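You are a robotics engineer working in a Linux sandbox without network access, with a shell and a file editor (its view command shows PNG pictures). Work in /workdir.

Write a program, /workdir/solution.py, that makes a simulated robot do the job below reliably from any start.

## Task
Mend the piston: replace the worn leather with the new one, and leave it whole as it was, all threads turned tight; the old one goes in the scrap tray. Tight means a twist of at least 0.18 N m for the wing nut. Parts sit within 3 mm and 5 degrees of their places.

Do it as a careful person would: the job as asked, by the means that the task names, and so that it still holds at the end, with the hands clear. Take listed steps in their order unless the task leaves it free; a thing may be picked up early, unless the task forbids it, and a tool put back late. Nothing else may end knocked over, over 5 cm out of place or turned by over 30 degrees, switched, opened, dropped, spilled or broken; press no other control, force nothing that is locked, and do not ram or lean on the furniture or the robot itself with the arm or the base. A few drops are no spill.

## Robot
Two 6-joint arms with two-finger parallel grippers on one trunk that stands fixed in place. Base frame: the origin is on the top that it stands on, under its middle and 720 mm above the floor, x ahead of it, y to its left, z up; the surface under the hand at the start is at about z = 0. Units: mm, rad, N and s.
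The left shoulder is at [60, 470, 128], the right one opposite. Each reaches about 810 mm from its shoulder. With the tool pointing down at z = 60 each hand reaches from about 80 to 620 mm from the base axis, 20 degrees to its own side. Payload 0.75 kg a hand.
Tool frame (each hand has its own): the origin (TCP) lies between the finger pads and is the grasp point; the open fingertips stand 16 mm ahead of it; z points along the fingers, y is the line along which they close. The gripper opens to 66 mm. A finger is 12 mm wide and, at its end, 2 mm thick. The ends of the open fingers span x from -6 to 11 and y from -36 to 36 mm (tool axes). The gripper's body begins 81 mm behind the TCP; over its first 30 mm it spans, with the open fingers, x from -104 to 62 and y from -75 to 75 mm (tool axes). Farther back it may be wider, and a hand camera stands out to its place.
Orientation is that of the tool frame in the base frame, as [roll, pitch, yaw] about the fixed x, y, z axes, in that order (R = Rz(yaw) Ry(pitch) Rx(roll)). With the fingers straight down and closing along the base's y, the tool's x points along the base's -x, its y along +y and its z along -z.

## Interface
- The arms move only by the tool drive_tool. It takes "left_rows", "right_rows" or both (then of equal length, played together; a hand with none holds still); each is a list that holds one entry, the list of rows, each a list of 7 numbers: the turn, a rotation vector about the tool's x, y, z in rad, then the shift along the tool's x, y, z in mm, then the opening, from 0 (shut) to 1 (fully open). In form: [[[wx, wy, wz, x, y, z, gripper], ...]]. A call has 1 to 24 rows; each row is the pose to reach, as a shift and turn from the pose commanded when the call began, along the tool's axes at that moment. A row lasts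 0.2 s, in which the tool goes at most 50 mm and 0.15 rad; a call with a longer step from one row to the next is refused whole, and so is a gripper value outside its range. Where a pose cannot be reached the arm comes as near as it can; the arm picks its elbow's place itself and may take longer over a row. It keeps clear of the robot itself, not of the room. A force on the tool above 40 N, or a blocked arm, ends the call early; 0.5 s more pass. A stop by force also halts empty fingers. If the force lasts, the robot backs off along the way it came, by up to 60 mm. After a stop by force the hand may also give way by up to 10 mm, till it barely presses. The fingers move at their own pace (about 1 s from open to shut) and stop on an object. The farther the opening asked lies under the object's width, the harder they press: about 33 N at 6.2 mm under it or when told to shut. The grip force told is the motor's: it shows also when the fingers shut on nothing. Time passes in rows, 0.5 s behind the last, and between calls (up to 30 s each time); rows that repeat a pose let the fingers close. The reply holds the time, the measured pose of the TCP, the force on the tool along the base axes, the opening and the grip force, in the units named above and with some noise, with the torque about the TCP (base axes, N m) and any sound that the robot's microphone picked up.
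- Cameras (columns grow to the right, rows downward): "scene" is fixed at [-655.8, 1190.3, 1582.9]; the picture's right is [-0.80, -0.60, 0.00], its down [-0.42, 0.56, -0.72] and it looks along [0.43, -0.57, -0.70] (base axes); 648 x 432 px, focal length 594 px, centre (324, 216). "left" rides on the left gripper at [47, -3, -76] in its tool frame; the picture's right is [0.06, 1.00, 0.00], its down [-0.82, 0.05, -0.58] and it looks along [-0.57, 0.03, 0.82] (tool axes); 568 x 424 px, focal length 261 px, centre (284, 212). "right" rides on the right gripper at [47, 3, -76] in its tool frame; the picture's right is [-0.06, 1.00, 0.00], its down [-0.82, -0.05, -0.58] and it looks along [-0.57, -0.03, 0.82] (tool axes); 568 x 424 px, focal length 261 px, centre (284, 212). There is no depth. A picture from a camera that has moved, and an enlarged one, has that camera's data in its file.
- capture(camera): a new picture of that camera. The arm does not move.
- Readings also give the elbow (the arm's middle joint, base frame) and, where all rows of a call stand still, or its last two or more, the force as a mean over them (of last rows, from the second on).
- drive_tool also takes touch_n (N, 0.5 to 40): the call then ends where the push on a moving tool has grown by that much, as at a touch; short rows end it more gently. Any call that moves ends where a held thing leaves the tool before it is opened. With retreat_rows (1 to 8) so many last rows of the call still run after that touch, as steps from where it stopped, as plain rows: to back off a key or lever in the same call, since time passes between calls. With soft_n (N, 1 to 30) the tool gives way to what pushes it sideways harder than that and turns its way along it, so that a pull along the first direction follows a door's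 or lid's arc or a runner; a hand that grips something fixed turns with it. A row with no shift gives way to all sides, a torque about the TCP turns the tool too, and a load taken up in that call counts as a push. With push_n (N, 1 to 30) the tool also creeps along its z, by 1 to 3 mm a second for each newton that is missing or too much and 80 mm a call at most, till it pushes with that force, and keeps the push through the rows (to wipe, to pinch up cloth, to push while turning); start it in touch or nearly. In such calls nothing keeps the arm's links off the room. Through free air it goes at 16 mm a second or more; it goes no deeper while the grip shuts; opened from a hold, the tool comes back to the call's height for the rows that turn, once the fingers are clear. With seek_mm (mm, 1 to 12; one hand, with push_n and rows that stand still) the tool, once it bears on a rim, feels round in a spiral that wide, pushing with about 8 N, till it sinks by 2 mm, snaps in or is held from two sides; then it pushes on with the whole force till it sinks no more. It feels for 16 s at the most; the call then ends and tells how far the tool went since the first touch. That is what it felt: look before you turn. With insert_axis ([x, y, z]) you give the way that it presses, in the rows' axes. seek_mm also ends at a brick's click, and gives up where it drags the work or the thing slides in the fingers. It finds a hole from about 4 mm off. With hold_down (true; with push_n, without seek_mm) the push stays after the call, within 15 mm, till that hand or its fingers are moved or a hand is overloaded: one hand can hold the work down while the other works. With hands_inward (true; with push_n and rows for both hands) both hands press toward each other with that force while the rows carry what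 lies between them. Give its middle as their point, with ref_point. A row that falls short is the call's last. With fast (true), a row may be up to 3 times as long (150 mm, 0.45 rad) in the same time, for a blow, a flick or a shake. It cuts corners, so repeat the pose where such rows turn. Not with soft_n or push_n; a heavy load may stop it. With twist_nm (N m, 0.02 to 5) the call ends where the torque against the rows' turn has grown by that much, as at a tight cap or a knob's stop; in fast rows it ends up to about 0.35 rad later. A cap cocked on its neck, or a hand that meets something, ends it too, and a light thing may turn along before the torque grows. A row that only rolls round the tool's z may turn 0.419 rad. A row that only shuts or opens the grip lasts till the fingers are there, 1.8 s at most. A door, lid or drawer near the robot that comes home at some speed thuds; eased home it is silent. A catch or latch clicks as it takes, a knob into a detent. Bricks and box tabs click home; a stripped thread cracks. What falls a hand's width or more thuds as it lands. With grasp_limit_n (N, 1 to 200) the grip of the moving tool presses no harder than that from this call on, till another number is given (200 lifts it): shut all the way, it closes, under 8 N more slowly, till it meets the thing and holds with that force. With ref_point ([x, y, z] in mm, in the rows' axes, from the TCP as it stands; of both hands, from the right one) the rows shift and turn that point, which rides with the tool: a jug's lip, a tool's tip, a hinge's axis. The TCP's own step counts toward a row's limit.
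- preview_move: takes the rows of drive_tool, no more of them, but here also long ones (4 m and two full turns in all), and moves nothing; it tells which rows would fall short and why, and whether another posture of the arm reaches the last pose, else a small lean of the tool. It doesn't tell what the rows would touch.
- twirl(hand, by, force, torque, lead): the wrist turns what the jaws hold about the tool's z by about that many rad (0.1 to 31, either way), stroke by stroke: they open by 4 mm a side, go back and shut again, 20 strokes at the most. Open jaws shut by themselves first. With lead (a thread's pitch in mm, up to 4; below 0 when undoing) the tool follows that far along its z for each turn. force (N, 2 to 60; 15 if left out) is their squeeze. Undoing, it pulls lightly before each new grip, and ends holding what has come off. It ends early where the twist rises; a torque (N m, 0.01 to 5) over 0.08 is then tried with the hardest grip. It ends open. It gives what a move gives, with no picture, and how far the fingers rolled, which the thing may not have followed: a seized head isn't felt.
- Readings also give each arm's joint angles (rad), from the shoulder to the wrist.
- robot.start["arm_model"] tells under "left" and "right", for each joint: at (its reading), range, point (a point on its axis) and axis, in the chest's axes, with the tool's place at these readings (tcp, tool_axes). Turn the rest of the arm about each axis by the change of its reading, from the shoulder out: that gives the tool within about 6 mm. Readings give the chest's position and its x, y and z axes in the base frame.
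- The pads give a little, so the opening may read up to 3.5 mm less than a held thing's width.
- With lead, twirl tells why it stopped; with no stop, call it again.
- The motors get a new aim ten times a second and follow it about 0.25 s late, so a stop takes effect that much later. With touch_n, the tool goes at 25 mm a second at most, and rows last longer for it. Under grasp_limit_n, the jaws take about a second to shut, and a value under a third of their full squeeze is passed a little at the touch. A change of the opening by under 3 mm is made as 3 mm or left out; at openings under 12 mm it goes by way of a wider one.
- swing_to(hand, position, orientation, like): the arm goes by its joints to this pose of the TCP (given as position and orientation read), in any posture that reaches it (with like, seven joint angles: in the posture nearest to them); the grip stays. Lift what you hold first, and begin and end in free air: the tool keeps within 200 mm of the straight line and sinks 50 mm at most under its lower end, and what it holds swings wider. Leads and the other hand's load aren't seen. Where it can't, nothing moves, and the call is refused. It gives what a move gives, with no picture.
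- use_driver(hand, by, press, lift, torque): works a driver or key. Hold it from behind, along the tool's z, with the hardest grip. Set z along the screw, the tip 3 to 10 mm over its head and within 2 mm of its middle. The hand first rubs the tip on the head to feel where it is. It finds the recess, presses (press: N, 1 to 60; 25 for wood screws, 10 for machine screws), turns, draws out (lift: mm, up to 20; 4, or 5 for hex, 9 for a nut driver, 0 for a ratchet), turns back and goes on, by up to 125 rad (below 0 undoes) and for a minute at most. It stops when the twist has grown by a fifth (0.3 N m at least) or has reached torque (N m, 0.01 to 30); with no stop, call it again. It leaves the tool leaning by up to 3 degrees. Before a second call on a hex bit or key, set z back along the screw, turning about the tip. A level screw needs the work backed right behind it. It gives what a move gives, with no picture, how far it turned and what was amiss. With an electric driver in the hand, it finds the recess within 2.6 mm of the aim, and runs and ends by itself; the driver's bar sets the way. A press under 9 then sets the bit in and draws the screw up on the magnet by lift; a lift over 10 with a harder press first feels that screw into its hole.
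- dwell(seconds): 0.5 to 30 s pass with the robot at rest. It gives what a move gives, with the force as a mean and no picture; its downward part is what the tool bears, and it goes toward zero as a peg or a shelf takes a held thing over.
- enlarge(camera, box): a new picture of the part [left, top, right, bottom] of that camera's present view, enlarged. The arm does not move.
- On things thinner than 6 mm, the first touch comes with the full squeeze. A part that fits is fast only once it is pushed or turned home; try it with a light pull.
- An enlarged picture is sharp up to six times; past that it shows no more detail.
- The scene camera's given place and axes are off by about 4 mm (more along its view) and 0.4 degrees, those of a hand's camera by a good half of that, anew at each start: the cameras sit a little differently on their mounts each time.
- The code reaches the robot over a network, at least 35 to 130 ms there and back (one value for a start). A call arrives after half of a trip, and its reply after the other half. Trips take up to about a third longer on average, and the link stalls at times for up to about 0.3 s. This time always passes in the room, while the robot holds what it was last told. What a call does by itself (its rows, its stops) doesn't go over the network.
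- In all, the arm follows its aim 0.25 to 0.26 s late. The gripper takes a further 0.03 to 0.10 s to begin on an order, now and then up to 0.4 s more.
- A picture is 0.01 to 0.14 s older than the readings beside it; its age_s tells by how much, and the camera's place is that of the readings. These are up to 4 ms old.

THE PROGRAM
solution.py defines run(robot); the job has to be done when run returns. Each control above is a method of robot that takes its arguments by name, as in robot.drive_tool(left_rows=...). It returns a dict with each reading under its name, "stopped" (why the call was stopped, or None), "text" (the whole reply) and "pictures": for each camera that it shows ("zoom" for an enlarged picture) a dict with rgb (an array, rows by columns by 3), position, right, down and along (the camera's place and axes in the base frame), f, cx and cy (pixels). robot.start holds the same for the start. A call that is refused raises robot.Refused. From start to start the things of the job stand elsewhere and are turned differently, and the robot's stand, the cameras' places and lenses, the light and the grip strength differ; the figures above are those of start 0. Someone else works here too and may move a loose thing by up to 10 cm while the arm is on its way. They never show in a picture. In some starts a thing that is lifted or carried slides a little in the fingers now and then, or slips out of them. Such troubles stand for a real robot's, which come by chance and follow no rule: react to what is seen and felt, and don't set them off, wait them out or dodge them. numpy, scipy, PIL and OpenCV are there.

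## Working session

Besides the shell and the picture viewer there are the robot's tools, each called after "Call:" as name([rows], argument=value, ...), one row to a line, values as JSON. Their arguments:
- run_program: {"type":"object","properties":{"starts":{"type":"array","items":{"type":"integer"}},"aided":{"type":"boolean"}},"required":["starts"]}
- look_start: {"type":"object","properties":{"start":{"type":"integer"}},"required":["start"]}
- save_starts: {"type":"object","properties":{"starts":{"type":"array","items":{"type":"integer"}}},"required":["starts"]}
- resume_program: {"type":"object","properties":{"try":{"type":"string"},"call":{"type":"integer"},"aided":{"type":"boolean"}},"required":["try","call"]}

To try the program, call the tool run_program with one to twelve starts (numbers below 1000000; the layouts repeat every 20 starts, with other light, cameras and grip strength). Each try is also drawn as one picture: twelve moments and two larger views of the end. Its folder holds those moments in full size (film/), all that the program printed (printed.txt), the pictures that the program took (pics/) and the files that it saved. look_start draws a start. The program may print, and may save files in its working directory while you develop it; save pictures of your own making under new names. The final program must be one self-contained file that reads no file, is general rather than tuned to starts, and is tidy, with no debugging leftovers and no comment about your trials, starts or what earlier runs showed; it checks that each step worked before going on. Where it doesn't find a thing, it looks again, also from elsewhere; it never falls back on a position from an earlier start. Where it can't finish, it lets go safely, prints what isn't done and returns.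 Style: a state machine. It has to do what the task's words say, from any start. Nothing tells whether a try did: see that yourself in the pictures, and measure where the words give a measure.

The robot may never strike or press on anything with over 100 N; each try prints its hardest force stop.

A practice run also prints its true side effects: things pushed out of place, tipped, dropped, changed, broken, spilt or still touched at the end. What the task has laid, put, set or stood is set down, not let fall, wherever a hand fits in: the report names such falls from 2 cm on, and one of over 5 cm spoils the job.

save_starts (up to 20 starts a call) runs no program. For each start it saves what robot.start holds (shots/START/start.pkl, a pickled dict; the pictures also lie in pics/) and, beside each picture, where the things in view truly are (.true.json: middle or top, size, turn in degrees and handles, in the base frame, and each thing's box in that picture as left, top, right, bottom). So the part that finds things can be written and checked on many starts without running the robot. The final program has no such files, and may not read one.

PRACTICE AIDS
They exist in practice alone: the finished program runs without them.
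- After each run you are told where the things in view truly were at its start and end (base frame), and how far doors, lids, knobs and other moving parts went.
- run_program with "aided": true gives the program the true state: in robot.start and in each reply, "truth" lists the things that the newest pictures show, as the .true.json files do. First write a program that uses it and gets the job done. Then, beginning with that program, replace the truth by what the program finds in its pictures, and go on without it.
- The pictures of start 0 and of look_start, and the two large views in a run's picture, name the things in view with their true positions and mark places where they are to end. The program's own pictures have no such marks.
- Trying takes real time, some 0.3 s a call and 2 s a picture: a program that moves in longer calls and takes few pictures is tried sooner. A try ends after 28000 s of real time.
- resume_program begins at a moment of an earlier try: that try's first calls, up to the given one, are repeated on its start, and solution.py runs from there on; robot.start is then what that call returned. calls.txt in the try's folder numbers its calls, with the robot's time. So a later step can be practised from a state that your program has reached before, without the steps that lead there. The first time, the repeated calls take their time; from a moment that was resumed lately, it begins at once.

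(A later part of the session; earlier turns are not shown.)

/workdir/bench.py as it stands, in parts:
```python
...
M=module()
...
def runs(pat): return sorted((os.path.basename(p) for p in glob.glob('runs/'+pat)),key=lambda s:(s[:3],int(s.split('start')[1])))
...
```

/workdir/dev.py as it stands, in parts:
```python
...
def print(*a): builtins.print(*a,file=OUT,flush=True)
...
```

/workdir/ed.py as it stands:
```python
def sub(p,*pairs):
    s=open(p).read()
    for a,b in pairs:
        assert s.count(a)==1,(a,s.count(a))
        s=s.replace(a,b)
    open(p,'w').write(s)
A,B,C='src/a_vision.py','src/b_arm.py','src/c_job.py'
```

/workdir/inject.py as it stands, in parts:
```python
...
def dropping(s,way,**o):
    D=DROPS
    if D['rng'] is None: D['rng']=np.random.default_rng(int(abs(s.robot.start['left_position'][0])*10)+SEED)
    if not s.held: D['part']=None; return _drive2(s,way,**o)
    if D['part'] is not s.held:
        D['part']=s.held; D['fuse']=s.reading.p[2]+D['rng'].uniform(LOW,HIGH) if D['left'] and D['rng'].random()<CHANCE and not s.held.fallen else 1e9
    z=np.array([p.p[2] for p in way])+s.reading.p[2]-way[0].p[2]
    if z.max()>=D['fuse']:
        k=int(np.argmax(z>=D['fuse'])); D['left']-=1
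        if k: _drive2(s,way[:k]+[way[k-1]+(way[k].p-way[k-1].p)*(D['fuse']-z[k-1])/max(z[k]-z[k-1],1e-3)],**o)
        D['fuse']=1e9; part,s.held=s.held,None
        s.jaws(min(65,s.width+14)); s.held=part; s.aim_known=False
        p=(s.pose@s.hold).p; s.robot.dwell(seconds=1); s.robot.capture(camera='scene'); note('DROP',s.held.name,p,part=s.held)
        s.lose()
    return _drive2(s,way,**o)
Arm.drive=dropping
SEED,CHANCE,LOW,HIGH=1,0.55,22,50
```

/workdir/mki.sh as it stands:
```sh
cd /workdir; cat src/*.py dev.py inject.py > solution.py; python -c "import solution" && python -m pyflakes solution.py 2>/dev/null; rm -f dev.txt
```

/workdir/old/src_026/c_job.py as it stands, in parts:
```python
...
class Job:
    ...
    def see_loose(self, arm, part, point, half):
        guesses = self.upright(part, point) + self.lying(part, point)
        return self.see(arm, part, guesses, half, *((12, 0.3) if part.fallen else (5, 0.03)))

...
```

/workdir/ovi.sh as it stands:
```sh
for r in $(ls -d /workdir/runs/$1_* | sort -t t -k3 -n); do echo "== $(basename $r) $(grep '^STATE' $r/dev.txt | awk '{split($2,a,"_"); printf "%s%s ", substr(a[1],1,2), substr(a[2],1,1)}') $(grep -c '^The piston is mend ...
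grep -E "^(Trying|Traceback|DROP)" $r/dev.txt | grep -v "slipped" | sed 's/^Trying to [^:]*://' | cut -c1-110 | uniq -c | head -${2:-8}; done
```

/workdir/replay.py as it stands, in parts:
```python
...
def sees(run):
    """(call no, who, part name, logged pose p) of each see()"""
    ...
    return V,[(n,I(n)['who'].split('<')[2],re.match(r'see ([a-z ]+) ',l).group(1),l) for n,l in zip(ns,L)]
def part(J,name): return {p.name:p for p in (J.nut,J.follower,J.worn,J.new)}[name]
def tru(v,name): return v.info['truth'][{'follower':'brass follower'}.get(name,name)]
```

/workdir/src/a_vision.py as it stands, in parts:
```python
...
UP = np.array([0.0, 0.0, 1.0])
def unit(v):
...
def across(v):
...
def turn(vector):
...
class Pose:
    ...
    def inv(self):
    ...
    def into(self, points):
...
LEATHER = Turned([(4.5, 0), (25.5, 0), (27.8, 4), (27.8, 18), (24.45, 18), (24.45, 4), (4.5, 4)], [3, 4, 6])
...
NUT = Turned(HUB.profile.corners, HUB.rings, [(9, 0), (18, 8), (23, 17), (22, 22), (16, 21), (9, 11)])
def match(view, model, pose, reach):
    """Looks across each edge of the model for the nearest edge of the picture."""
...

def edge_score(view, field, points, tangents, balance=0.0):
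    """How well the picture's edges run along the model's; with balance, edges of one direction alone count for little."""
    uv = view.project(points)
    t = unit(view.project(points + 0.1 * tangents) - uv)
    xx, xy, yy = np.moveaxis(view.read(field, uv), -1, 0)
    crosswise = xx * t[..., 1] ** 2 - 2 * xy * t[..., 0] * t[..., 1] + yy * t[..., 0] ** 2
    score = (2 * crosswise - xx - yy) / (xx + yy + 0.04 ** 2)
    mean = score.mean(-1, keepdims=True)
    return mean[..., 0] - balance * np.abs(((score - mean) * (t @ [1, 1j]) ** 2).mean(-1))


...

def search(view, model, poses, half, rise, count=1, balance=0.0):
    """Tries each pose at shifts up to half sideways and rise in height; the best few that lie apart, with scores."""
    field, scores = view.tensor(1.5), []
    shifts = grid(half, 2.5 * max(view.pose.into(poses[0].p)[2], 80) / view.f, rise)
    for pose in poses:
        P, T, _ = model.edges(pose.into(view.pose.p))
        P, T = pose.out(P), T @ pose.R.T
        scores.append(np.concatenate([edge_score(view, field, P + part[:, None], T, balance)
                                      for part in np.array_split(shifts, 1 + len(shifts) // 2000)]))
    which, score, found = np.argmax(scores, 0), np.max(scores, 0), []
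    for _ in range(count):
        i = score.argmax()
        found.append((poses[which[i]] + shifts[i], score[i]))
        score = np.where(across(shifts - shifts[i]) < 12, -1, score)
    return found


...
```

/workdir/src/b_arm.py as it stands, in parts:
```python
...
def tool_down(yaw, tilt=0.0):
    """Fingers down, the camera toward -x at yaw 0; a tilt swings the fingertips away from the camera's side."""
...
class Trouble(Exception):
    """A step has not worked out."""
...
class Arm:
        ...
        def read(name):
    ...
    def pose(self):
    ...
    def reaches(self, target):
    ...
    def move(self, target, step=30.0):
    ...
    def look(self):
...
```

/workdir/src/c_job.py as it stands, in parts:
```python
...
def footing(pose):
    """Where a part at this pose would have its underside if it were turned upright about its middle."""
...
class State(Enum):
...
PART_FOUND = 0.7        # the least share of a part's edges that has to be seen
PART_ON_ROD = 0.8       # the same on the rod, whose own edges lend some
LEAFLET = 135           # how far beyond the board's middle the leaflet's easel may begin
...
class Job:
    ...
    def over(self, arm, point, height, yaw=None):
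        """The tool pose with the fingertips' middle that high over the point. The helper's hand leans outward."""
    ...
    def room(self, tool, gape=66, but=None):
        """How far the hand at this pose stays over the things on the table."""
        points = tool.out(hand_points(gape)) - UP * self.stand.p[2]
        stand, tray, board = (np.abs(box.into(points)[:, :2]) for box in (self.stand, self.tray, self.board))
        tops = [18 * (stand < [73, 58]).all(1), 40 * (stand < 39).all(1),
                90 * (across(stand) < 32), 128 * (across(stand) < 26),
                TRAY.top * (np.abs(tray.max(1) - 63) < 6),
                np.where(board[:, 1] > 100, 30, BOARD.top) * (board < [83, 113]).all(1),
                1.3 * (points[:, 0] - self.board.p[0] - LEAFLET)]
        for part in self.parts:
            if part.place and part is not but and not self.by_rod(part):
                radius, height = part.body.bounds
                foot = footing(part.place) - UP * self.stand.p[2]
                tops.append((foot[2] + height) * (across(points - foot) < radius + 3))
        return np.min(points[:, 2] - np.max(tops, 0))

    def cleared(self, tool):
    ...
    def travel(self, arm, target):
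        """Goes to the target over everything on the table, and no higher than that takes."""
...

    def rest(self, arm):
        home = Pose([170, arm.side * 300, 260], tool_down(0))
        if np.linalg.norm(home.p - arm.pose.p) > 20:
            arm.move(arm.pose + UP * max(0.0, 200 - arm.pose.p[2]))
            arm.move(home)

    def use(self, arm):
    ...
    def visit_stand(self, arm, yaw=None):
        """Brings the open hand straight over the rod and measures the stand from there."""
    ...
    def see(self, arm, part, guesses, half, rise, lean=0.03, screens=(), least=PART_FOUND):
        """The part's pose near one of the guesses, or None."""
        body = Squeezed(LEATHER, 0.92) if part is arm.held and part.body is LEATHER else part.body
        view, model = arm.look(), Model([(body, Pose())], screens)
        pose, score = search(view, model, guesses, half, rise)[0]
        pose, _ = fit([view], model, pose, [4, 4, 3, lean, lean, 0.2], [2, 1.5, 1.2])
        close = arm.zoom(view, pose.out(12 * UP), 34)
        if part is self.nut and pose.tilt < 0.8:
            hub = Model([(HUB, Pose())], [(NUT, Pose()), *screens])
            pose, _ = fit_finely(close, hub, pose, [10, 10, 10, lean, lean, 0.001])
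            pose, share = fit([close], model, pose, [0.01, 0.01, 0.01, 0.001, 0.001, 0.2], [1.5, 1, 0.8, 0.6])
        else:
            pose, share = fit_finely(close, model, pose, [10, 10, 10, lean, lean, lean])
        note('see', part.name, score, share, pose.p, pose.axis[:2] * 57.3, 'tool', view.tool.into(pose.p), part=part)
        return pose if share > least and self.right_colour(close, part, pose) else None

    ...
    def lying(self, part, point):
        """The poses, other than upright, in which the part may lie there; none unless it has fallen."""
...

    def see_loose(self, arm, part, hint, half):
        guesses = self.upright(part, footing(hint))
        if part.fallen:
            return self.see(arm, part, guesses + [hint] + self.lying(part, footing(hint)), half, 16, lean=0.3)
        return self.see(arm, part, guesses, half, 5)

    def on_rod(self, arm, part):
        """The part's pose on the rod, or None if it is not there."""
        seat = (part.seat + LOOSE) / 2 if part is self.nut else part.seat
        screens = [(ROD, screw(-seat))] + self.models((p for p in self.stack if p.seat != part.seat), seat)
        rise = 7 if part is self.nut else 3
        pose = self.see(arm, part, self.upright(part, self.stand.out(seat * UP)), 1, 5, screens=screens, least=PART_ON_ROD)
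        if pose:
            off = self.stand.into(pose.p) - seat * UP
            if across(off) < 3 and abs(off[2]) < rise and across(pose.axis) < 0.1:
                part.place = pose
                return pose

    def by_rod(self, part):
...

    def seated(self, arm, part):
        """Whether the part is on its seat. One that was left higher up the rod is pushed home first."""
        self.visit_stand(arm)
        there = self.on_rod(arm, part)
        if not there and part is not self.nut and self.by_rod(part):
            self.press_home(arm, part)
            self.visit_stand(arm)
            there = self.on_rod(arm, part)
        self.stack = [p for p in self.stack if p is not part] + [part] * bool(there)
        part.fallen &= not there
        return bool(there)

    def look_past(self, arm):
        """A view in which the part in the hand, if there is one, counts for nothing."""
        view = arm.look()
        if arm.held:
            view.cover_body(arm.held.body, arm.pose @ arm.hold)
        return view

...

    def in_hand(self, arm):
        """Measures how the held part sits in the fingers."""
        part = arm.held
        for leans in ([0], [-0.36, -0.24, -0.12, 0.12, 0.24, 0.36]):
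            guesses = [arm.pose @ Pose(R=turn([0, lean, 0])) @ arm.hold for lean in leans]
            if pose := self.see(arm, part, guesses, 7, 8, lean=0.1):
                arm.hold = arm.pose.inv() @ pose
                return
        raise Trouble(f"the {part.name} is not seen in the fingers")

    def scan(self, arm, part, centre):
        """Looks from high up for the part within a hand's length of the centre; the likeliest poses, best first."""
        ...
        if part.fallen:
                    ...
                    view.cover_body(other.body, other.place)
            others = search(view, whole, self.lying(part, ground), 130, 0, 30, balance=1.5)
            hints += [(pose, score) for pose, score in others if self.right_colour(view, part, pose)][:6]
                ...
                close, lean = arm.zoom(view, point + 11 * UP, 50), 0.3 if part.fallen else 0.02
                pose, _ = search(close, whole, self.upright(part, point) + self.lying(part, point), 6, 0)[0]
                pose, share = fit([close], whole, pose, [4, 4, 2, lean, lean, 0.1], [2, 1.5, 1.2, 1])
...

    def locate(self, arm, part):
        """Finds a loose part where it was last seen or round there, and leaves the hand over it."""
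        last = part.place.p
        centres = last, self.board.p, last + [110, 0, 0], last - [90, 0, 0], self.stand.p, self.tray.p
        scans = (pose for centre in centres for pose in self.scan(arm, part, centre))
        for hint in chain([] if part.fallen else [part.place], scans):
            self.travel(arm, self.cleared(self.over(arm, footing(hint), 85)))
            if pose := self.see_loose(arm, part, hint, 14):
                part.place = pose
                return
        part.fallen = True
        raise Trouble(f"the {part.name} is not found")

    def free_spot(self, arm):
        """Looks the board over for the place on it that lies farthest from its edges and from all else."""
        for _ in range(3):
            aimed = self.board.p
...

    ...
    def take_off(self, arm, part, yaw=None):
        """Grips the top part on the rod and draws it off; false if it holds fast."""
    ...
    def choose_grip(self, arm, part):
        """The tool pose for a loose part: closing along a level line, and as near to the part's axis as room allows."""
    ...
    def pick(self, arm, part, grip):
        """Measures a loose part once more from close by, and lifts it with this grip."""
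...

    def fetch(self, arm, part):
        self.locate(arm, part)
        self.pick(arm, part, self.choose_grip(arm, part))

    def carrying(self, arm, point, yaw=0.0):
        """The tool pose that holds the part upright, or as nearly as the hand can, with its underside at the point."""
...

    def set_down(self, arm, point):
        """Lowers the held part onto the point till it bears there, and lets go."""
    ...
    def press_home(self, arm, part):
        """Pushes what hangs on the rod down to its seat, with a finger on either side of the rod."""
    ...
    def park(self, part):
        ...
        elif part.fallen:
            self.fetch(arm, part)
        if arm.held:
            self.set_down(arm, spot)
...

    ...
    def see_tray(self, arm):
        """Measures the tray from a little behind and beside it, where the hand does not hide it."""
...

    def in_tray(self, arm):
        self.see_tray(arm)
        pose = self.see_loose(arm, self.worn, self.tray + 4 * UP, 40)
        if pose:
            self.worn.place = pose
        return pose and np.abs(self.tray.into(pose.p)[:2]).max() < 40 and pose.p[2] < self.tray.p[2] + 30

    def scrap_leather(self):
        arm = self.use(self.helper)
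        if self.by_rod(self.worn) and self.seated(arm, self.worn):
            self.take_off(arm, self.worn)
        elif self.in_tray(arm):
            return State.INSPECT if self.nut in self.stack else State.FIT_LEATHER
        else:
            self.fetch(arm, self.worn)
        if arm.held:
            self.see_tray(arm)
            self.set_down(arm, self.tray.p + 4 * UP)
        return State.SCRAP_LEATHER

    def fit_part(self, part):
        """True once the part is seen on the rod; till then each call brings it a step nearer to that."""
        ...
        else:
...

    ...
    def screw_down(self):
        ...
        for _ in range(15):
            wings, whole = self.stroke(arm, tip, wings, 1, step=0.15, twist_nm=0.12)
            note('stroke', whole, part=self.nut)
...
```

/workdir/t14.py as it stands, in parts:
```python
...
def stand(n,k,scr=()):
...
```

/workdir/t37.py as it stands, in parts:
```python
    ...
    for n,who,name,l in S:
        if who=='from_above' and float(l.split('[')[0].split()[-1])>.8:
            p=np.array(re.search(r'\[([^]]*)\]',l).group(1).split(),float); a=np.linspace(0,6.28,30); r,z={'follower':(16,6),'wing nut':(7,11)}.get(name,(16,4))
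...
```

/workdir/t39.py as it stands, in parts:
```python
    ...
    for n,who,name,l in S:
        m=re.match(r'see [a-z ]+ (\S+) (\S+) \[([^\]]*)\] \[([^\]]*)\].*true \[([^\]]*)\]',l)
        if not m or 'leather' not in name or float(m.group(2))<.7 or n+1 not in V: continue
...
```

```bash
cd /workdir && for s in 47 79 82; do echo == $s; awk '/^DROP worn/{f=1} f&&/^(stand|plate only|Trying|STATE)/{print} /not in sight/{if(f)exit}' runs/029_start$s/dev.txt | tail -9 | cut -c1-100; done; echo == 47; grep -E "^(see|Trying|choose)" runs/029_start47/dev.txt | grep -B3 "has moved" | cut -c1-150; echo == 76;  grep -E "^(see|Trying|choose|threading)" runs/029_start76/dev.txt | grep -B6 "not seen in" | cut -c1-150; echo; for r in runs/029_* runs/025_*; do grep -B3 "^stroke False" $r/dev.txt | grep "roll<stroke" | grep -oE "F \[[^]]*\] Mz \S+" | tr '\n' ' '; done
```

```text
== 47
stand 1.00 0.43 [198.2  -28.22 117.47] [-0.12  2.19] 
plate only 0.53 [197.76 -34.19 118.36] 
stand 1.18 0.62 [204.86 -16.33 118.16] [ 0.92 -1.9 ] 
plate only 0.58 [203.2  -12.38 117.51] 
stand 1.31 0.53 [196.99 -20.93 117.52] [-1.67 -3.87] 
plate only 0.61 [201.19 -11.65 116.89] 
stand 1.44 0.56 [201.68 -16.1  119.72] [ 0.95 -3.04] 
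plate only 0.79 [200.15 -10.8  116.6 ] 
Trying to put the worn leather in the scrap tray: the piston is not in sight.
== 79
stand 1.08 0.62 [285.01 -37.5  121.65] [ 1.92 -3.29] 
plate only 0.54 [281.5 -30.9 120.2] 
stand 1.22 0.58 [284.58 -36.74 119.86] [ 1.64 -2.79] 
plate only 0.58 [281.34 -30.1  120.09] 
stand 1.34 0.56 [284.56 -36.69 117.37] [ 1.4  -2.43] 
plate only 0.61 [281.34 -29.57 119.83] 
stand 1.46 0.48 [283.57 -34.92 119.27] [ 1.42 -2.75] 
plate only 0.76 [280.7  -28.51 119.29] 
Trying to put the worn leather in the scrap tray: the piston is not in sight.
== 82
Trying to put the worn leather in the scrap tray: the worn leather slipped from the fingers.
STATE SCRAP_LEATHER 
stand 1.07 0.40 [208.62 -23.95 116.29] [-16.54   4.14] 
plate only 0.55 [242.15 -33.   123.13] 
stand 1.20 0.62 [245.53 -27.74 120.51] [ 0.9  -1.48] 
plate only 0.61 [243.64 -23.36 122.08] 
stand 1.36 0.61 [247.67 -30.69 121.81] [ 2.18 -3.98] 
plate only 0.71 [243.57 -22.88 119.79] 
Trying to put the worn leather in the scrap tray: the piston is not in sight.
== 47
see new leather 0.96 0.99 [ 318.06 -185.05    9.16] [ 0.22 -0.21] tool [ 0.87 -5.31 86.97] | true [320.0, -189.0, 17.0] y149.0 t0
choose new leather cost 0.00 cramp 0 yaw -0.00 lean 0.00 
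see new leather -0.01 0.19 [ 310.44 -178.24    5.25] [-0.05 -0.08] tool [12.35  6.96 56.62] | true [294.0, -173.0, 17.0] y148.0 t0
Trying to fit the new leather: the new leather has moved.
== 76
see wing nut 0.48 0.93 [ 242.84 -268.58   10.05] [0.22 0.01] tool [ 4.73 -0.94 86.08] | true [242.0, -270.0, 19.0] y173.0 t0
choose wing nut cost 0.00 cramp 0 yaw -0.11 lean 0.00 
see wing nut 0.40 0.85 [ 242.61 -268.08    9.67] [ 0.28 -0.15] tool [ 2.46  0.67 52.53] | true [242.0, -270.0, 19.0] y173.0 t0
see wing nut 0.33 0.86 [217.09 -47.75 135.59] [0.73 1.02] tool [ 2.97 -0.08 19.42] | true [217.0, -49.0, 144.0] y-172.0 t0
see wing nut 0.30 0.70 [218.64 -45.83 113.01] [ 0.22 -1.26] tool [ 2.23  0.13 19.92] | true [218.0, -48.0, 122.0] y-167.0 t0
see wing nut 0.43 0.69 [216.81 -45.3  114.05] [ 9.57 -4.46] tool [ 4.08  0.64 18.77] | true [218.0, -48.0, 122.0] y-167.0 t0
Trying to set the wing nut on the rod: the wing nut is not seen in the fingers.

F [0.2 0.9 2.1] Mz 0.01 F [0.4 1.4 1.9] Mz 0.0 F [-1.  -4.1 -1.3] Mz 0.02 F [ 0.3  0.4 -0.3] Mz -0.03 F [1.  2.5 2.8] Mz 0.03 F [0.1 2.6 1.3] Mz 0.03 F [0.7 0.9 0.4] Mz 0.02 F [-0.4  1.6  1.2] Mz -0.03 F [-1.  -3.1 -2. ] Mz -0.04 F [-0.8 -0.6 -0.7] Mz -0.02 F [-1.5 -3.  -1.5] Mz -0.02 F [0.4 3.  2.1] Mz 0.0 F [0.8 3.1 1.5] Mz 0.02 F [-0.6 -1.6 -1.5] Mz -0.01 F [ 0.2 -1.1  0.2] Mz 0.0 F [-0.4 -0.2 -1.5] Mz 0.03 F [1.4 3.4 1.8] Mz -0.01 F [ 0.7 -0.3  0.1] Mz 0.0 F [-1.8 -3.9 -2.2] Mz -0.04 F [-1.2 -2.4 -1.2] Mz 0.01 F [-0.8 -2.2 -1. ] Mz -0.03 
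```

```bash
cd /workdir && cat > t42.py <<'E'
from replay import *
from collections import defaultdict
D=defaultdict(list)
for run in runs('025_*')+runs('024_*')+runs('029_*'):
    V,S=sees(run)
    for n,who,name,l in S:
        m=re.match(r'see [a-z ]+ (\S+) (\S+) \[([^\]]*)\] \[([^\]]*)\].*true \[([^\]]*)\]',l)
        if not m: continue
        p=np.array(m.group(3).split(),float); t=np.array(m.group(5).split(','),float); h={'wing nut':11,'follower':15}.get(name,9)
        ok=np.linalg.norm((p+h*M.UP-t)*[.5,.5,1])<9
        D[name,who.replace('from_above','see_loose').replace('fetch','pick'),ok].append((float(m.group(2)),run[1:3]+'/'+run[9:]))
for k,x in sorted(D.items()):
    x=sorted(x,reverse=not k[2]); print(k,len(x),*['%.2f:%s'%a for a in x[:5]],'med %.2f'%np.median([a[0] for a in x]))
E
python t42.py
```

```text
('follower', 'in_hand', np.True_) 106 0.91:24/41 0.93:24/22 0.94:25/40 0.94:25/45 0.94:29/81 med 0.97
('follower', 'on_rod', np.False_) 43 0.72:24/43 0.72:24/22 0.70:24/40 0.69:25/50 0.69:24/38 med 0.60
('follower', 'on_rod', np.True_) 82 0.95:24/40 0.95:29/81 0.95:29/81 0.96:24/22 0.96:24/32 med 0.98
('follower', 'pick', np.True_) 38 0.93:24/32 0.94:24/34 0.95:24/35 0.95:25/45 0.95:25/49 med 0.96
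('follower', 'see_loose', np.False_) 6 0.57:25/47 0.56:25/47 0.53:25/47 0.52:25/47 0.42:29/81 med 0.53
('follower', 'see_loose', np.True_) 75 0.57:25/47 0.58:25/47 0.58:25/47 0.93:24/32 0.93:24/34 med 0.96
('new leather', 'in_hand', np.True_) 69 0.75:25/58 0.76:24/40 0.90:24/40 0.90:29/84 0.91:24/43 med 0.95
('new leather', 'on_rod', np.False_) 40 0.66:24/22 0.61:25/49 0.61:25/46 0.58:24/40 0.56:25/40 med 0.47
('new leather', 'on_rod', np.True_) 35 0.95:29/84 0.96:24/41 0.96:29/76 0.97:24/35 0.97:24/38 med 0.98
('new leather', 'pick', np.False_) 1 0.19:29/47 med 0.19
('new leather', 'pick', np.True_) 39 0.95:25/45 0.95:29/83 0.96:24/35 0.96:25/58 0.96:29/81 med 0.98
('new leather', 'see_loose', np.False_) 2 0.11:25/47 0.10:24/36 med 0.11
('new leather', 'see_loose', np.True_) 41 0.18:29/47 0.96:24/37 0.96:25/45 0.96:29/83 0.97:24/22 med 0.99
('wing nut', 'in_hand', np.False_) 1 0.76:25/45 med 0.76
('wing nut', 'in_hand', np.True_) 112 0.69:29/76 0.70:29/76 0.81:25/45 0.83:25/45 0.85:25/49 med 0.94
('wing nut', 'on_rod', np.False_) 44 0.78:24/22 0.75:24/39 0.73:25/49 0.71:25/45 0.71:24/40 med 0.59
('wing nut', 'on_rod', np.True_) 208 0.86:25/53 0.86:25/53 0.86:29/84 0.87:24/44 0.87:29/82 med 0.93
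('wing nut', 'pick', np.False_) 2 0.13:24/34 0.12:24/32 med 0.12
('wing nut', 'pick', np.True_) 35 0.80:25/34 0.80:25/49 0.81:24/32 0.82:29/84 0.84:29/84 med 0.88
('wing nut', 'see_loose', np.False_) 7 0.65:29/81 0.60:29/77 0.42:29/81 0.30:29/81 0.12:24/34 med 0.30
('wing nut', 'see_loose', np.True_) 71 0.78:25/34 0.79:25/34 0.80:25/49 0.80:25/49 0.81:29/81 med 0.89
('worn leather', 'in_hand', np.True_) 34 0.87:25/46 0.88:29/80 0.89:29/84 0.90:29/83 0.91:24/35 med 0.93
('worn leather', 'in_tray', np.False_) 2 0.29:24/35 0.28:24/35 med 0.29
('worn leather', 'in_tray', np.True_) 46 0.74:25/48 0.81:25/55 0.88:25/50 0.96:25/58 0.96:25/58 med 0.98
('worn leather', 'on_rod', np.False_) 12 0.69:29/81 0.65:29/82 0.63:29/80 0.62:29/47 0.61:29/47 med 0.53
('worn leather', 'on_rod', np.True_) 48 0.92:29/84 0.93:24/34 0.93:24/37 0.93:25/53 0.93:29/78 med 0.95
('worn leather', 'pick', np.True_) 7 0.94:29/76 0.94:29/76 0.94:29/76 0.95:29/76 0.95:29/76 med 0.95
('worn leather', 'see_loose', np.False_) 1 0.74:29/81 med 0.74
('worn leather', 'see_loose', np.True_) 33 0.57:29/76 0.58:29/76 0.58:29/76 0.58:29/76 0.59:29/76 med 0.97
```

```bash
cd /workdir && grep -E "^(STATE|see worn|scan worn|Trying|DROP|choose worn)" runs/029_start81/dev.txt | sed -n '5,22p' | cut -c1-150; grep -E "^(STATE|see wing|scan wing|Trying|DROP|choose wing)" runs/029_start81/dev.txt | sed -n '/DROP wing/,$p' | awk '!/^scan/ || $4>0.7' | head -20 | cut -c1-150
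```

```text
STATE SCRAP_LEATHER 
see worn leather 0.82 0.96 [226.29  -2.75  69.51] [ 0.27 -0.83] tool [23.8   0.66 76.27] | true [225.0, -10.0, 79.0] y-100.0 t0
DROP worn leather [227.04  -3.69 108.51] | true [225.0, -10.0, 112.0] y-102.0 t1
Trying to put the worn leather in the scrap tray: the worn leather slipped from the fingers.
STATE SCRAP_LEATHER 
see worn leather 0.26 0.69 [227.56  -7.05  69.58] [-0.03 -0.18] tool [21.34 -0.41 78.46] | true [225.0, -10.0, 112.0] y-102.0 t1
see worn leather 0.82 0.95 [225.31  -1.16  69.71] [ 0.55 -1.56] tool [24.71 -1.04 77.78] | true [225.0, -10.0, 79.0] y-103.0 t0
see worn leather 0.73 0.94 [226.77  -2.95 123.28] [-0.06  2.27] tool [ 8.77 -0.32 23.9 ] | true [226.0, -9.0, 133.0] y-101.0 t4
choose worn leather cost 0.00 cramp 0 yaw -0.98 lean 0.27 
STATE SCRAP_LEATHER 
see worn leather 0.89 0.78 [245.73 191.04   5.91] [-0.63  1.28] tool [ 12.78  68.93 180.73] | true [252.0, 176.0, 13.0] y-89.0 t0
STATE FIT_LEATHER 
STATE FIT_LEATHER 
STATE FIT_FOLLOWER 
STATE FIT_FOLLOWER 
STATE FIT_NUT 
DROP wing nut [ 323.38 -273.01   37.22] | true [318.0, -279.0, 19.0] y153.0 t0
Trying to set the wing nut on the rod: the wing nut slipped from the fingers.
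DROP wing nut [ 323.38 -273.01   37.22] | true [318.0, -279.0, 19.0] y153.0 t0
Trying to set the wing nut on the rod: the wing nut slipped from the fingers.
STATE FIT_NUT 
see wing nut 0.25 0.64 [220.52 -13.64 118.41] [-0.12  0.09] tool [ 6.6   1.15 32.9 ] | true [318.0, -279.0, 19.0] y153.0 t0
scan wing nut 0.90 True [ 315.96 -281.8     8.46] 9.12 | true [318.0, -279.0, 19.0] y153.0 t0
scan wing nut 0.91 True [ 315.83 -281.76    8.46] 8.26 | true [318.0, -279.0, 19.0] y153.0 t0
see wing nut 0.58 0.65 [ 315.92 -301.5    40.14] [14.61 55.4 ] tool [  0.54 -16.76  65.06] | true [318.0, -279.0, 19.0] y153.0 t0
see wing nut 0.51 0.42 [ 306.04 -298.96   14.73] [26.19 50.91] tool [ 12.64 -17.73  78.3 ] | true [318.0, -279.0, 19.0] y153.0 t0
scan wing nut 0.88 True [ 312.02 -283.46    8.42] 0.87 | true [318.0, -279.0, 19.0] y153.0 t0
see wing nut 0.50 0.30 [ 296.06 -297.64    0.64] [27.34 50.36] tool [ 18.28 -13.58  91.27] | true [318.0, -279.0, 19.0] y153.0 t0
scan wing nut 0.81 True [ 313.45 -286.28    8.33] 0.99 | true [318.0, -279.0, 19.0] y153.0 t0
see wing nut 0.48 0.81 [ 316.43 -279.97   10.2 ] [0.07 0.19] tool [ 2.51  3.65 83.29] | true [318.0, -279.0, 19.0] y153.0 t0
choose wing nut cost 0.00 cramp 0 yaw -0.54 lean 0.00 
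see wing nut 0.49 0.86 [ 316.58 -279.5     9.21] [0.01 0.16] tool [ 2.82 -0.48 52.71] | true [318.0, -279.0, 19.0] y153.0 t0
see wing nut 0.62 0.95 [224.86 -12.85 136.53] [-0.27  0.27] tool [ 1.01  0.02 18.6 ] | true [225.0, -9.0, 145.0] y-178.0 t0
see wing nut 0.61 0.95 [224.17 -12.08 121.14] [ 0.38 -0.14] tool [ 1.17 -0.01 18.37] | true [224.0, -9.0, 129.0] y-178.0 t0
see wing nut 0.58 0.95 [225.4  -12.06 133.65] [-0.6 -0.3] tool [ 1.05  0.05 18.32] | true [225.0, -9.0, 142.0] y-178.0 t0
see wing nut 0.64 0.93 [224.68 -13.69 114.25] [ 0.43 -0.08] tool [ 0.77 -0.   18.74] | true [225.0, -10.0, 122.0] y-180.0 t0
STATE FIT_NUT 
see wing nut 0.71 0.95 [224.68 -13.38 114.93] [ 0.3  -0.12] tool [ 2.46  0.59 39.44] | true [225.0, -10.0, 122.0] y179.0 t0
```

```bash
cd /workdir && cat > e5.py <<'E'
from ed import *
s=open(C).read()
def cut(a,b,new):
    global s
    i=s.index(a); j=s.index(b,i); s=s[:i]+new+s[j:]
cut("    def see_loose(","    def on_rod(",'''    def see_loose(self, arm, part, hint):
        upright = self.upright(part, footing(hint))
        if not part.fallen:
            return self.see(arm, part, upright, 14, 5)
        return (self.see(arm, part, [hint], 14, 16, lean=0.3)
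                or self.see(arm, part, upright + self.lying(part, footing(hint)), 14, 16, lean=0.3))

''')
cut("    def seated(","    def look_past(",'''    def seated(self, arm, part):
        """Whether the part is on its seat. One that hangs higher up the rod is pushed home first."""
        def seen():
            self.visit_stand(arm)
            return bool(self.on_rod(arm, part))

        may_hang = part is not self.nut and self.by_rod(part)
        there = not (may_hang and part.fallen and part.body is LEATHER) and seen()
        if may_hang and not there:
            self.press_home(arm, part)
            there = seen()
        self.stack = [p for p in self.stack if p is not part] + [part] * there
        part.fallen = part.fallen and not there
        return there

''')
cut("    def in_hand(","    def scan(",'''    def in_hand(self, arm):
        """Measures how the held part sits in the fingers."""
        part = arm.held
        for leans, least in (([0], PART_FOUND), (np.linspace(-0.36, 0.36, 7), 0.6)):
            guesses = [arm.pose @ Pose(R=turn([0, lean, 0])) @ arm.hold for lean in leans]
            if pose := self.see(arm, part, guesses, 7, 8, lean=0.1, least=least):
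                arm.hold = arm.pose.inv() @ pose
                return
        raise Trouble(f"the {part.name} is not seen in the fingers")

''')
cut("    def locate(","    def free_spot(",'''    def locate(self, arm, part):
        """Finds a loose part where it was last seen or round there, and leaves the hand over it."""
        ring = [part.place.p + turn(UP * angle) @ [160, 0, 0] for angle in np.arange(6) * np.pi / 3]
        centres = [part.place.p, self.tray.p if arm is self.helper else self.board.p, *ring, self.stand.p]
        scans = (pose for centre in centres for pose in self.scan(arm, part, centre))
        for hint in chain([] if part.fallen else [part.place], scans):
            above = self.cleared(self.over(arm, footing(hint), 85))
            if arm.reaches(above):
                self.travel(arm, above)
                if pose := self.see_loose(arm, part, hint):
                    part.place = pose
                    return
        part.fallen = True
        raise Trouble(f"the {part.name} is not found")

''')
cut("    def in_tray(","    def fit_part(",'''    def in_tray(self, arm):
        self.see_tray(arm)
        self.locate(arm, self.worn)
        place = self.tray.into(footing(self.worn.place))
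        return np.abs(place[:2]).max() < 40 and place[2] < 18

    def scrap_leather(self):
        arm = self.use(self.helper)
        if self.by_rod(self.worn) and self.seated(arm, self.worn):
            self.take_off(arm, self.worn)
        elif self.in_tray(arm):
            return State.INSPECT if self.nut in self.stack else State.FIT_LEATHER
        else:
            self.pick(arm, self.worn, self.choose_grip(arm, self.worn))
        if arm.held:
            self.see_tray(arm)
            self.set_down(arm, self.tray.p + 4 * UP)
        return State.SCRAP_LEATHER

''')
cut("    def fetch(","    def carrying(","")
open(C,'w').write(s)
sub(C,("            self.fetch(arm, part)\n","            self.locate(arm, part)\n            self.pick(arm, part, self.choose_grip(arm, part))\n"),
("PART_ON_ROD = 0.8       # the same on the rod, whose own edges lend some","PART_ON_ROD = 0.82      # the same on the rod, whose own edges lend some"),
("        rise = 7 if part is self.nut else 3\n","        rise, least = (7, PART_ON_ROD) if part is self.nut else (3, PART_ON_ROD + 0.04)\n"),
("screens=screens, least=PART_ON_ROD)","screens=screens, least=least)"),
("step=0.15, twist_nm=0.12","step=0.1, twist_nm=0.12"),
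("pose, score = search(view, model, guesses, half, rise)[0]","pose, score = search(view, model, guesses, half, rise, balance=part.fallen)[0]"),
("130, 0, 30, balance=1.5)","130, 0, 30, balance=True)"),
("pose, _ = search(close, whole, self.upright(part, point) + self.lying(part, point), 6, 0)[0]",
 "guesses = self.upright(part, point) + self.lying(part, point)\n                pose, _ = search(close, whole, guesses, 6, 0, balance=part.fallen)[0]"),
)
sub(A,("def edge_score(view, field, points, tangents, balance=0.0):","def edge_score(view, field, points, tangents, balance=False):"),
("count=1, balance=0.0):","count=1, balance=False):"),
("mean[..., 0] - balance * np.abs(","mean[..., 0] - 1.5 * balance * np.abs("))
E
python e5.py; sed -n '/def scan/,/view, ground/p' src/c_job.py; sed -n '/def press_home/,/def roll_axis/p' src/c_job.py; grep -n "fallen" src/b_arm.py
```

```text
    def scan(self, arm, part, centre):
        """Looks from high up for the part within a hand's length of the centre; the likeliest poses, best first."""
        way = (centre - [25, 0, 0] - arm.shoulder) * [1, 1, 0]
        reach = np.clip(across(way), 180, 500)
        self.travel(arm, Pose(arm.shoulder * [1, 1, 0] + unit(way) * reach + 290 * UP, tool_down(0)))
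        view, ground = arm.look(), centre * [1, 1, 0] + UP * (self.stand.p[2] + 4)
    def press_home(self, arm, part):
        """Pushes what hangs on the rod down to its seat, with a finger on either side of the rod."""
        face = part.body.profile.corners[-1, 1]
        self.travel(arm, self.over(arm, self.stand.p, TIP + 50))
        arm.jaws(14)
        arm.slide(self.over(arm, self.stand.p, TIP + 14), 9)
        arm.strain(self.over(arm, self.stand.p, part.seat + face + 10), 17)
        arm.slide(self.over(arm, self.stand.p, 150), 12)

    def roll_axis(self, arm):
120:        part.place, part.fallen = Pose((self.pose @ self.hold).p * [1, 1, 0] + 4 * UP), True
```

```bash
cd /workdir && cat > e6.py <<'E'
from ed import *
sub(C,('''        way = (centre - [25, 0, 0] - arm.shoulder) * [1, 1, 0]
        reach = np.clip(across(way), 180, 500)
        self.travel(arm, Pose(arm.shoulder * [1, 1, 0] + unit(way) * reach + 290 * UP, tool_down(0)))
        view, ground = arm.look(), centre * [1, 1, 0] + UP * (self.stand.p[2] + 4)
''','''        ground = np.array([np.clip(centre[0], 120, self.board.p[0] + LEAFLET), centre[1], self.stand.p[2] + 4])
        way = (ground - [25, 0, 0] - arm.shoulder) * [1, 1, 0]
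        reach = np.clip(across(way), 180, 470)
        self.rise(arm)
        self.travel(arm, Pose(arm.shoulder * [1, 1, 0] + unit(way) * reach + 290 * UP, tool_down(0)))
        view = arm.look()
'''),
('''    def rest(self, arm):
''','''    def rise(self, arm):
        if arm.pose.p[2] < 190:
            arm.move(arm.pose + UP * (200 - arm.pose.p[2]))

    def rest(self, arm):
'''),
("            arm.move(arm.pose + UP * max(0.0, 200 - arm.pose.p[2]))\n","            self.rise(arm)\n"),
("                1.3 * (points[:, 0] - self.board.p[0] - LEAFLET)]","                np.minimum(1.3 * (points[:, 0] - self.board.p[0] - LEAFLET), 270)]"),
)
s=open('inject.py').read().replace("SEED,CHANCE,LOW,HIGH=1,0.55,22,50","SEED,CHANCE,LOW,HIGH=2,0.55,20,45").replace("D['rng'].random()<CHANCE","D['rng'].random()<(CHANCE if s.held.place.p[2]<50 or s.held.body is NUT else .15)")
s=s.replace("D['rng'].uniform(LOW,HIGH)","(D['rng'].uniform(15,27) if s.held.place.p[2]>100 else D['rng'].uniform(LOW,HIGH))")
open('inject.py','w').write(s)
E
python e6.py; sh mki.sh
```

```text
(no output)
```

Call:
run_program(starts=[76,85,86,87,88,89,90,91], aided=true)

```text
start 76: the program ran to its end; ended at 436 s after 314 calls; force stops 0; side effects: none; picture: runs/030_start76/film.png
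truly, at the start (base frame, mm): clamped piston rod middle [218.0, -48.0, 59.0], turned -97.0 degrees; new leather middle [306.0, -217.0, 17.0], turned 22.0 degrees; brass follower middle [218.0, -48.0, 89.0], turned -97.0 degrees; wing nut middle [218.0, -48.0, 115.0], turned -97.0 degrees; worn leather middle [218.0, -48.0, 79.0], turned -97.0 degrees; plunger scrap top [240.0, 196.0, 4.0], turned -94.0 degrees; spares board middle [291.0, -225.0, 15.0], turned -92.0 degrees; scrap tray middle [240.0, 196.0, 14.0], turned -94.0 degrees; piston leaflet middle [536.0, 1.0, 133.0], turned -88.0 degrees
truly, at the end (base frame, mm): clamped piston rod middle [217.0, -49.0, 59.0], turned -97.0 degrees; new leather middle [306.0, -217.0, 17.0], turned 22.0 degrees; brass follower middle [216.0, -49.0, 91.0], turned 165.0 degrees; wing nut middle [206.0, -39.0, 96.0], turned -126.0 degrees; worn leather middle [217.0, -49.0, 81.0], turned -84.0 degrees; plunger scrap top [240.0, 196.0, 4.0], turned -94.0 degrees; spares board middle [291.0, -225.0, 15.0], turned -92.0 degrees; scrap tray middle [240.0, 196.0, 14.0], turned -94.0 degrees; piston leaflet middle [536.0, 1.0, 133.0], turned -88.0 degrees

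start 85: the program ran to its end; ended at 1019 s after 768 calls; force stops 0; side effects: none; picture: runs/030_start85/film.png
truly, at the start (base frame, mm): clamped piston rod middle [262.0, -27.0, 59.0], turned -57.0 degrees; new leather middle [219.0, -181.0, 17.0], turned -13.0 degrees; brass follower middle [262.0, -27.0, 89.0], turned -57.0 degrees; wing nut middle [262.0, -27.0, 115.0], turned -57.0 degrees; worn leather middle [262.0, -27.0, 79.0], turned -57.0 degrees; plunger scrap top [168.0, 159.0, 4.0], turned -92.0 degrees; piston leaflet middle [469.0, -51.0, 133.0], turned -90.0 degrees; scrap tray middle [168.0, 159.0, 14.0], turned -92.0 degrees; spares board middle [228.0, -219.0, 15.0], turned -94.0 degrees; white collecting cup middle [515.0, 445.0, 25.0], turned -90.0 degrees
truly, at the end (base frame, mm): clamped piston rod middle [262.0, -27.0, 59.0], turned -57.0 degrees; new leather middle [263.0, -26.0, 79.0], turned -13.0 degrees; brass follower middle [262.0, -26.0, 89.0], turned -65.0 degrees; wing nut middle [262.0, -27.0, 115.0], turned 140.0 degrees; worn leather middle [171.0, 161.0, 13.0], turned -61.0 degrees; plunger scrap top [168.0, 159.0, 4.0], turned -92.0 degrees; spares board middle [229.0, -219.0, 15.0], turned -94.0 degrees; scrap tray middle [168.0, 159.0, 14.0], turned -92.0 degrees; piston leaflet middle [469.0, -51.0, 133.0], turned -90.0 degrees
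truly, parts that move: mailer right inner wall turns from 90 (shut) to 0 (open) degrees: 0 at the start, 0 to 0 on the way, 0 at the end; mailer right outer wall turns from 90 (shut) to 0 (open) degrees: 0 at the start, 0 to 0 on the way, 0 at the end

start 86: the program ran to its end; ended at 898 s after 685 calls; force stops 0; side effects: none; picture: runs/030_start86/film.png
truly, at the start (base frame, mm): clamped piston rod middle [201.0, -42.0, 59.0], turned -95.0 degrees; new leather middle [191.0, -194.0, 17.0], turned 150.0 degrees; brass follower middle [201.0, -42.0, 89.0], turned -95.0 degrees; wing nut middle [201.0, -42.0, 115.0], turned -95.0 degrees; worn leather middle [201.0, -42.0, 79.0], turned -95.0 degrees; plunger scrap top [158.0, 134.0, 4.0], turned -111.0 degrees; piston leaflet middle [445.0, -73.0, 133.0], turned -90.0 degrees; spares board middle [220.0, -217.0, 15.0], turned -92.0 degrees; scrap tray middle [158.0, 134.0, 14.0], turned -111.0 degrees
truly, at the end (base frame, mm): clamped piston rod middle [201.0, -42.0, 59.0], turned -95.0 degrees; new leather middle [202.0, -41.0, 79.0], turned 149.0 degrees; brass follower middle [201.0, -41.0, 89.0], turned -97.0 degrees; wing nut middle [201.0, -42.0, 115.0], turned 131.0 degrees; worn leather middle [162.0, 132.0, 13.0], turned -93.0 degrees; plunger scrap top [158.0, 134.0, 4.0], turned -111.0 degrees; spares board middle [220.0, -217.0, 15.0], turned -92.0 degrees; scrap tray middle [158.0, 134.0, 14.0], turned -111.0 degrees; piston leaflet middle [445.0, -73.0, 133.0], turned -90.0 degrees

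start 87: the program ran to its end; ended at 1267 s after 945 calls; force stops 0; side effects: none; picture: runs/030_start87/film.png
truly, at the start (base frame, mm): clamped piston rod middle [200.0, -18.0, 59.0], turned -97.0 degrees; new leather middle [320.0, -190.0, 17.0], turned 149.0 degrees; brass follower middle [200.0, -18.0, 89.0], turned -97.0 degrees; wing nut middle [200.0, -18.0, 115.0], turned -97.0 degrees; worn leather middle [200.0, -18.0, 79.0], turned -97.0 degrees; plunger scrap top [242.0, 155.0, 4.0], turned -91.0 degrees; spares board middle [274.0, -200.0, 15.0], turned -87.0 degrees; scrap tray middle [242.0, 155.0, 14.0], turned -91.0 degrees; piston leaflet middle [530.0, -4.0, 133.0], turned -82.0 degrees
truly, at the end (base frame, mm): clamped piston rod middle [200.0, -18.0, 59.0], turned -97.0 degrees; new leather middle [200.0, -17.0, 79.0], turned 140.0 degrees; brass follower middle [200.0, -17.0, 89.0], turned -116.0 degrees; wing nut middle [200.0, -18.0, 115.0], turned 137.0 degrees; worn leather middle [244.0, 152.0, 13.0], turned -96.0 degrees; plunger scrap top [242.0, 155.0, 4.0], turned -91.0 degrees; spares board middle [274.0, -200.0, 15.0], turned -87.0 degrees; scrap tray middle [242.0, 155.0, 14.0], turned -91.0 degrees

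start 88: the program ran to its end; ended at 1207 s after 903 calls; force stops 0; side effects: none; picture: runs/030_start88/film.png
truly, at the start (base frame, mm): clamped piston rod middle [189.0, -19.0, 59.0], turned -112.0 degrees; new leather middle [250.0, -179.0, 17.0], turned 169.0 degrees; brass follower middle [189.0, -19.0, 89.0], turned -112.0 degrees; wing nut middle [189.0, -19.0, 115.0], turned -112.0 degrees; worn leather middle [189.0, -19.0, 79.0], turned -112.0 degrees; plunger scrap top [192.0, 156.0, 4.0], turned -90.0 degrees; piston leaflet middle [449.0, -55.0, 133.0], turned -91.0 degrees; spares board middle [216.0, -204.0, 15.0], turned -91.0 degrees; scrap tray middle [192.0, 156.0, 14.0], turned -90.0 degrees
truly, at the end (base frame, mm): clamped piston rod middle [189.0, -19.0, 59.0], turned -112.0 degrees; new leather middle [189.0, -19.0, 79.0], turned 168.0 degrees; brass follower middle [188.0, -20.0, 89.0], turned -109.0 degrees; wing nut middle [189.0, -19.0, 115.0], turned -42.0 degrees; worn leather middle [191.0, 149.0, 13.0], turned -106.0 degrees; plunger scrap top [192.0, 156.0, 4.0], turned -90.0 degrees; spares board middle [217.0, -204.0, 15.0], turned -91.0 degrees; scrap tray middle [192.0, 156.0, 14.0], turned -90.0 degrees; piston leaflet middle [449.0, -55.0, 133.0], turned -91.0 degrees
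truly, parts that move: mailer right inner wall turns from 90 (shut) to 0 (open) degrees: 0 at the start, 0 to 0 on the way, 0 at the end; mailer right outer wall turns from 90 (shut) to 0 (open) degrees: 0 at the start, 0 to 0 on the way, 0 at the end

start 89: the program ran to its end; ended at 1173 s after 880 calls; force stops 0; side effects: none; picture: runs/030_start89/film.png
truly, at the start (base frame, mm): clamped piston rod middle [170.0, -26.0, 59.0], turned -110.0 degrees; new leather middle [183.0, -203.0, 17.0], turned -143.0 degrees; brass follower middle [170.0, -26.0, 89.0], turned -110.0 degrees; wing nut middle [170.0, -26.0, 115.0], turned -110.0 degrees; worn leather middle [170.0, -26.0, 79.0], turned -110.0 degrees; plunger scrap top [158.0, 181.0, 4.0], turned -106.0 degrees; piston leaflet middle [472.0, -2.0, 133.0], turned -88.0 degrees; spares board middle [214.0, -225.0, 15.0], turned -82.0 degrees; scrap tray middle [158.0, 181.0, 14.0], turned -106.0 degrees
truly, at the end (base frame, mm): clamped piston rod middle [170.0, -26.0, 59.0], turned -110.0 degrees; new leather middle [171.0, -25.0, 79.0], turned -148.0 degrees; brass follower middle [170.0, -25.0, 89.0], turned -112.0 degrees; wing nut middle [170.0, -26.0, 115.0], turned 135.0 degrees; worn leather middle [155.0, 179.0, 13.0], turned -106.0 degrees; plunger scrap top [158.0, 181.0, 4.0], turned -106.0 degrees; spares board middle [214.0, -225.0, 15.0], turned -82.0 degrees; scrap tray middle [158.0, 181.0, 14.0], turned -106.0 degrees; white collecting cup middle [515.0, 445.0, 25.0], turned -90.0 degrees
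truly, parts that move: mailer right inner wall turns from 90 (shut) to 0 (open) degrees: 0 at the start, 0 to 0 on the way, 0 at the end; mailer right outer wall turns from 90 (shut) to 0 (open) degrees: 0 at the start, 0 to 0 on the way, 0 at the end; mailer left outer wall turns from 90 (shut) to 0 (open) degrees: 0 at the start, 0 to 0 on the way, 0 at the end; mailer left inner wall turns from 90 (shut) to 0 (open) degrees: 0 at the start, 0 to 0 on the way, 0 at the end

start 90: the program ran to its end; ended at 324 s after 250 calls; force stops 0; side effects: none; picture: runs/030_start90/film.png
truly, at the start (base frame, mm): clamped piston rod middle [219.0, -37.0, 59.0], turned -69.0 degrees; new leather middle [344.0, -200.0, 17.0], turned 49.0 degrees; brass follower middle [220.0, -37.0, 89.0], turned -69.0 degrees; wing nut middle [219.0, -37.0, 115.0], turned -69.0 degrees; worn leather middle [220.0, -37.0, 79.0], turned -69.0 degrees; plunger scrap top [261.0, 138.0, 4.0], turned -96.0 degrees; spares board middle [320.0, -228.0, 15.0], turned -90.0 degrees; scrap tray middle [261.0, 138.0, 14.0], turned -96.0 degrees; piston leaflet middle [555.0, -28.0, 133.0], turned -88.0 degrees
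truly, at the end (base frame, mm): clamped piston rod middle [219.0, -37.0, 59.0], turned -69.0 degrees; new leather middle [344.0, -200.0, 17.0], turned 49.0 degrees; brass follower middle [220.0, -37.0, 90.0], turned -64.0 degrees; wing nut middle [235.0, 14.0, 27.0], turned 157.0 degrees; worn leather middle [220.0, -38.0, 80.0], turned -66.0 degrees; plunger scrap top [261.0, 138.0, 4.0], turned -96.0 degrees; scrap tray middle [261.0, 138.0, 14.0], turned -96.0 degrees; spares board middle [320.0, -228.0, 15.0], turned -90.0 degrees

start 91: the program ran to its end; ended at 1087 s after 873 calls; force stops 0; side effects: none; picture: runs/030_start91/film.png
truly, at the start (base frame, mm): clamped piston rod middle [280.0, -13.0, 59.0], turned -92.0 degrees; new leather middle [190.0, -187.0, 17.0], turned 93.0 degrees; brass follower middle [280.0, -13.0, 89.0], turned -93.0 degrees; wing nut middle [280.0, -13.0, 115.0], turned -92.0 degrees; worn leather middle [280.0, -13.0, 79.0], turned -93.0 degrees; plunger scrap top [156.0, 157.0, 4.0], turned -100.0 degrees; piston leaflet middle [460.0, -20.0, 133.0], turned -88.0 degrees; spares board middle [204.0, -209.0, 15.0], turned -92.0 degrees; scrap tray middle [156.0, 157.0, 14.0], turned -100.0 degrees
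truly, at the end (base frame, mm): clamped piston rod middle [280.0, -13.0, 59.0], turned -93.0 degrees; new leather middle [280.0, -12.0, 79.0], turned 95.0 degrees; brass follower middle [279.0, -12.0, 89.0], turned -97.0 degrees; wing nut middle [280.0, -13.0, 115.0], turned 119.0 degrees; worn leather middle [165.0, 157.0, 13.0], turned -99.0 degrees; plunger scrap top [156.0, 157.0, 4.0], turned -100.0 degrees; spares board middle [204.0, -209.0, 15.0], turned -92.0 degrees; scrap tray middle [156.0, 157.0, 14.0], turned -100.0 degrees; piston leaflet middle [460.0, -20.0, 133.0], turned -88.0 degrees; white collecting cup middle [515.0, 445.0, 25.0], turned -90.0 degrees
truly, parts that move: mailer right inner wall turns from 90 (shut) to 0 (open) degrees: 0 at the start, 0 to 0 on the way, 0 at the end; mailer right outer wall turns from 90 (shut) to 0 (open) degrees: 0 at the start, 0 to 0 on the way, 0 at the end
```

```bash
cd /workdir && sh ovi.sh 030 9
```

```text
== 030_start76 SU UN PAN PAN PAN PAN PAN PAN PAN PAN  0
      1 DROP wing nut [218.03 -43.91 138.01] | true [219.0, 0.0, 29.0] y-170.0 t0
      1  there is no room for the hand at the wing nut.
      6  the way is barred.
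== 030_start85 SU UN PAN PAN PAF SCL SCL FIL FIL FIF FIF FIF FIN FIN SCD TI IN  1
      1 DROP wing nut [258.77 -19.96 127.48] | true [262.0, -27.0, 122.0] y-178.0 t0
      1 DROP follower [ 276.94 -228.36   42.48] | true [278.0, -233.0, 23.0] y-68.0 t0
== 030_start86 SU UN PAN PAF SCL SCL FIL FIL FIF FIF FIN FIN FIN SCD TI IN  1
      1 DROP wing nut [ 228.98 -209.78   52.16] | true [225.0, -210.0, 19.0] y-179.0 t0
== 030_start87 SU UN PAN PAF PAF PAF SCL SCL SCL FIL FIL FIL FIL FIF FIF FIN FIN SCD TI IN  1
      1 DROP follower [195.92 -12.46 121.74] | true [200.0, -18.0, 89.0] y-100.0 t0
      1 DROP follower [196.22 -11.93 110.98] | true [200.0, -19.0, 89.0] y-106.0 t0
      1 DROP worn leather [204.66 -17.03 117.6 ] | true [200.0, -18.0, 122.0] y-101.0 t1
      1 DROP new leather [ 317.82 -186.27   34.79] | true [319.0, -190.0, 17.0] y148.0 t0
      1  the fingers met something over the new leather.
== 030_start88 SU UN PAN PAN PAN PAF SCL SCL FIL FIL FIF FIF FIF FIF FIN FIN SCD TI IN  1
      1 DROP wing nut [188.94 -66.03 144.15] | true [162.0, -96.0, 11.0] y153.0 t0
      1 DROP follower [ 195.74 -245.02   40.97] | true [200.0, -247.0, 23.0] y-107.0 t0
      1 DROP follower [ 193.94 -188.56   53.69] | true [211.0, -199.0, 23.0] y-108.0 t0
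== 030_start89 SU UN PAN PAF SCL SCL FIL FIL FIL FIL FIF FIF FIN FIN FIN FIN SCD TI IN  1
      1 DROP new leather [ 187.33 -207.03   26.78] | true [185.0, -205.0, 17.0] y-146.0 t0
      1 DROP new leather [ 188.41 -207.62   38.44] | true [185.0, -202.0, 17.0] y-147.0 t0
      1 DROP wing nut [ 230.12 -269.76   37.8 ] | true [228.0, -273.0, 19.0] y180.0 t0
      1 DROP wing nut [ 231.17 -276.54   36.67] | true [226.0, -281.0, 19.0] y177.0 t0
== 030_start90 SU UN PAN PAN PAN PAN PAN PAN PAN PAN  0
      1 DROP wing nut [223.31 -33.48 136.78] | true [219.0, -37.0, 122.0] y-179.0 t0
      1 DROP wing nut [223.84 -31.44 130.15] | true [235.0, 14.0, 27.0] y157.0 t90
      6  the way is barred.
== 030_start91 SU UN PAN PAN PAN PAF SCL SCL FIL FIL FIF FIF FIF FIF FIN FIN SCD TI IN  1
      1 DROP wing nut [282.56 -13.23 136.06] | true [280.0, -13.0, 122.0] y-179.0 t0
      1 DROP wing nut [281.15 -13.49 128.47] | true [280.0, -13.0, 122.0] y-176.0 t0
      1 DROP follower [ 269.31 -166.28   51.62] | true [268.0, -165.0, 23.0] y-92.0 t0
      1 DROP follower [ 270.07 -164.77   51.71] | true [271.0, -159.0, 23.0] y-95.0 t0
```

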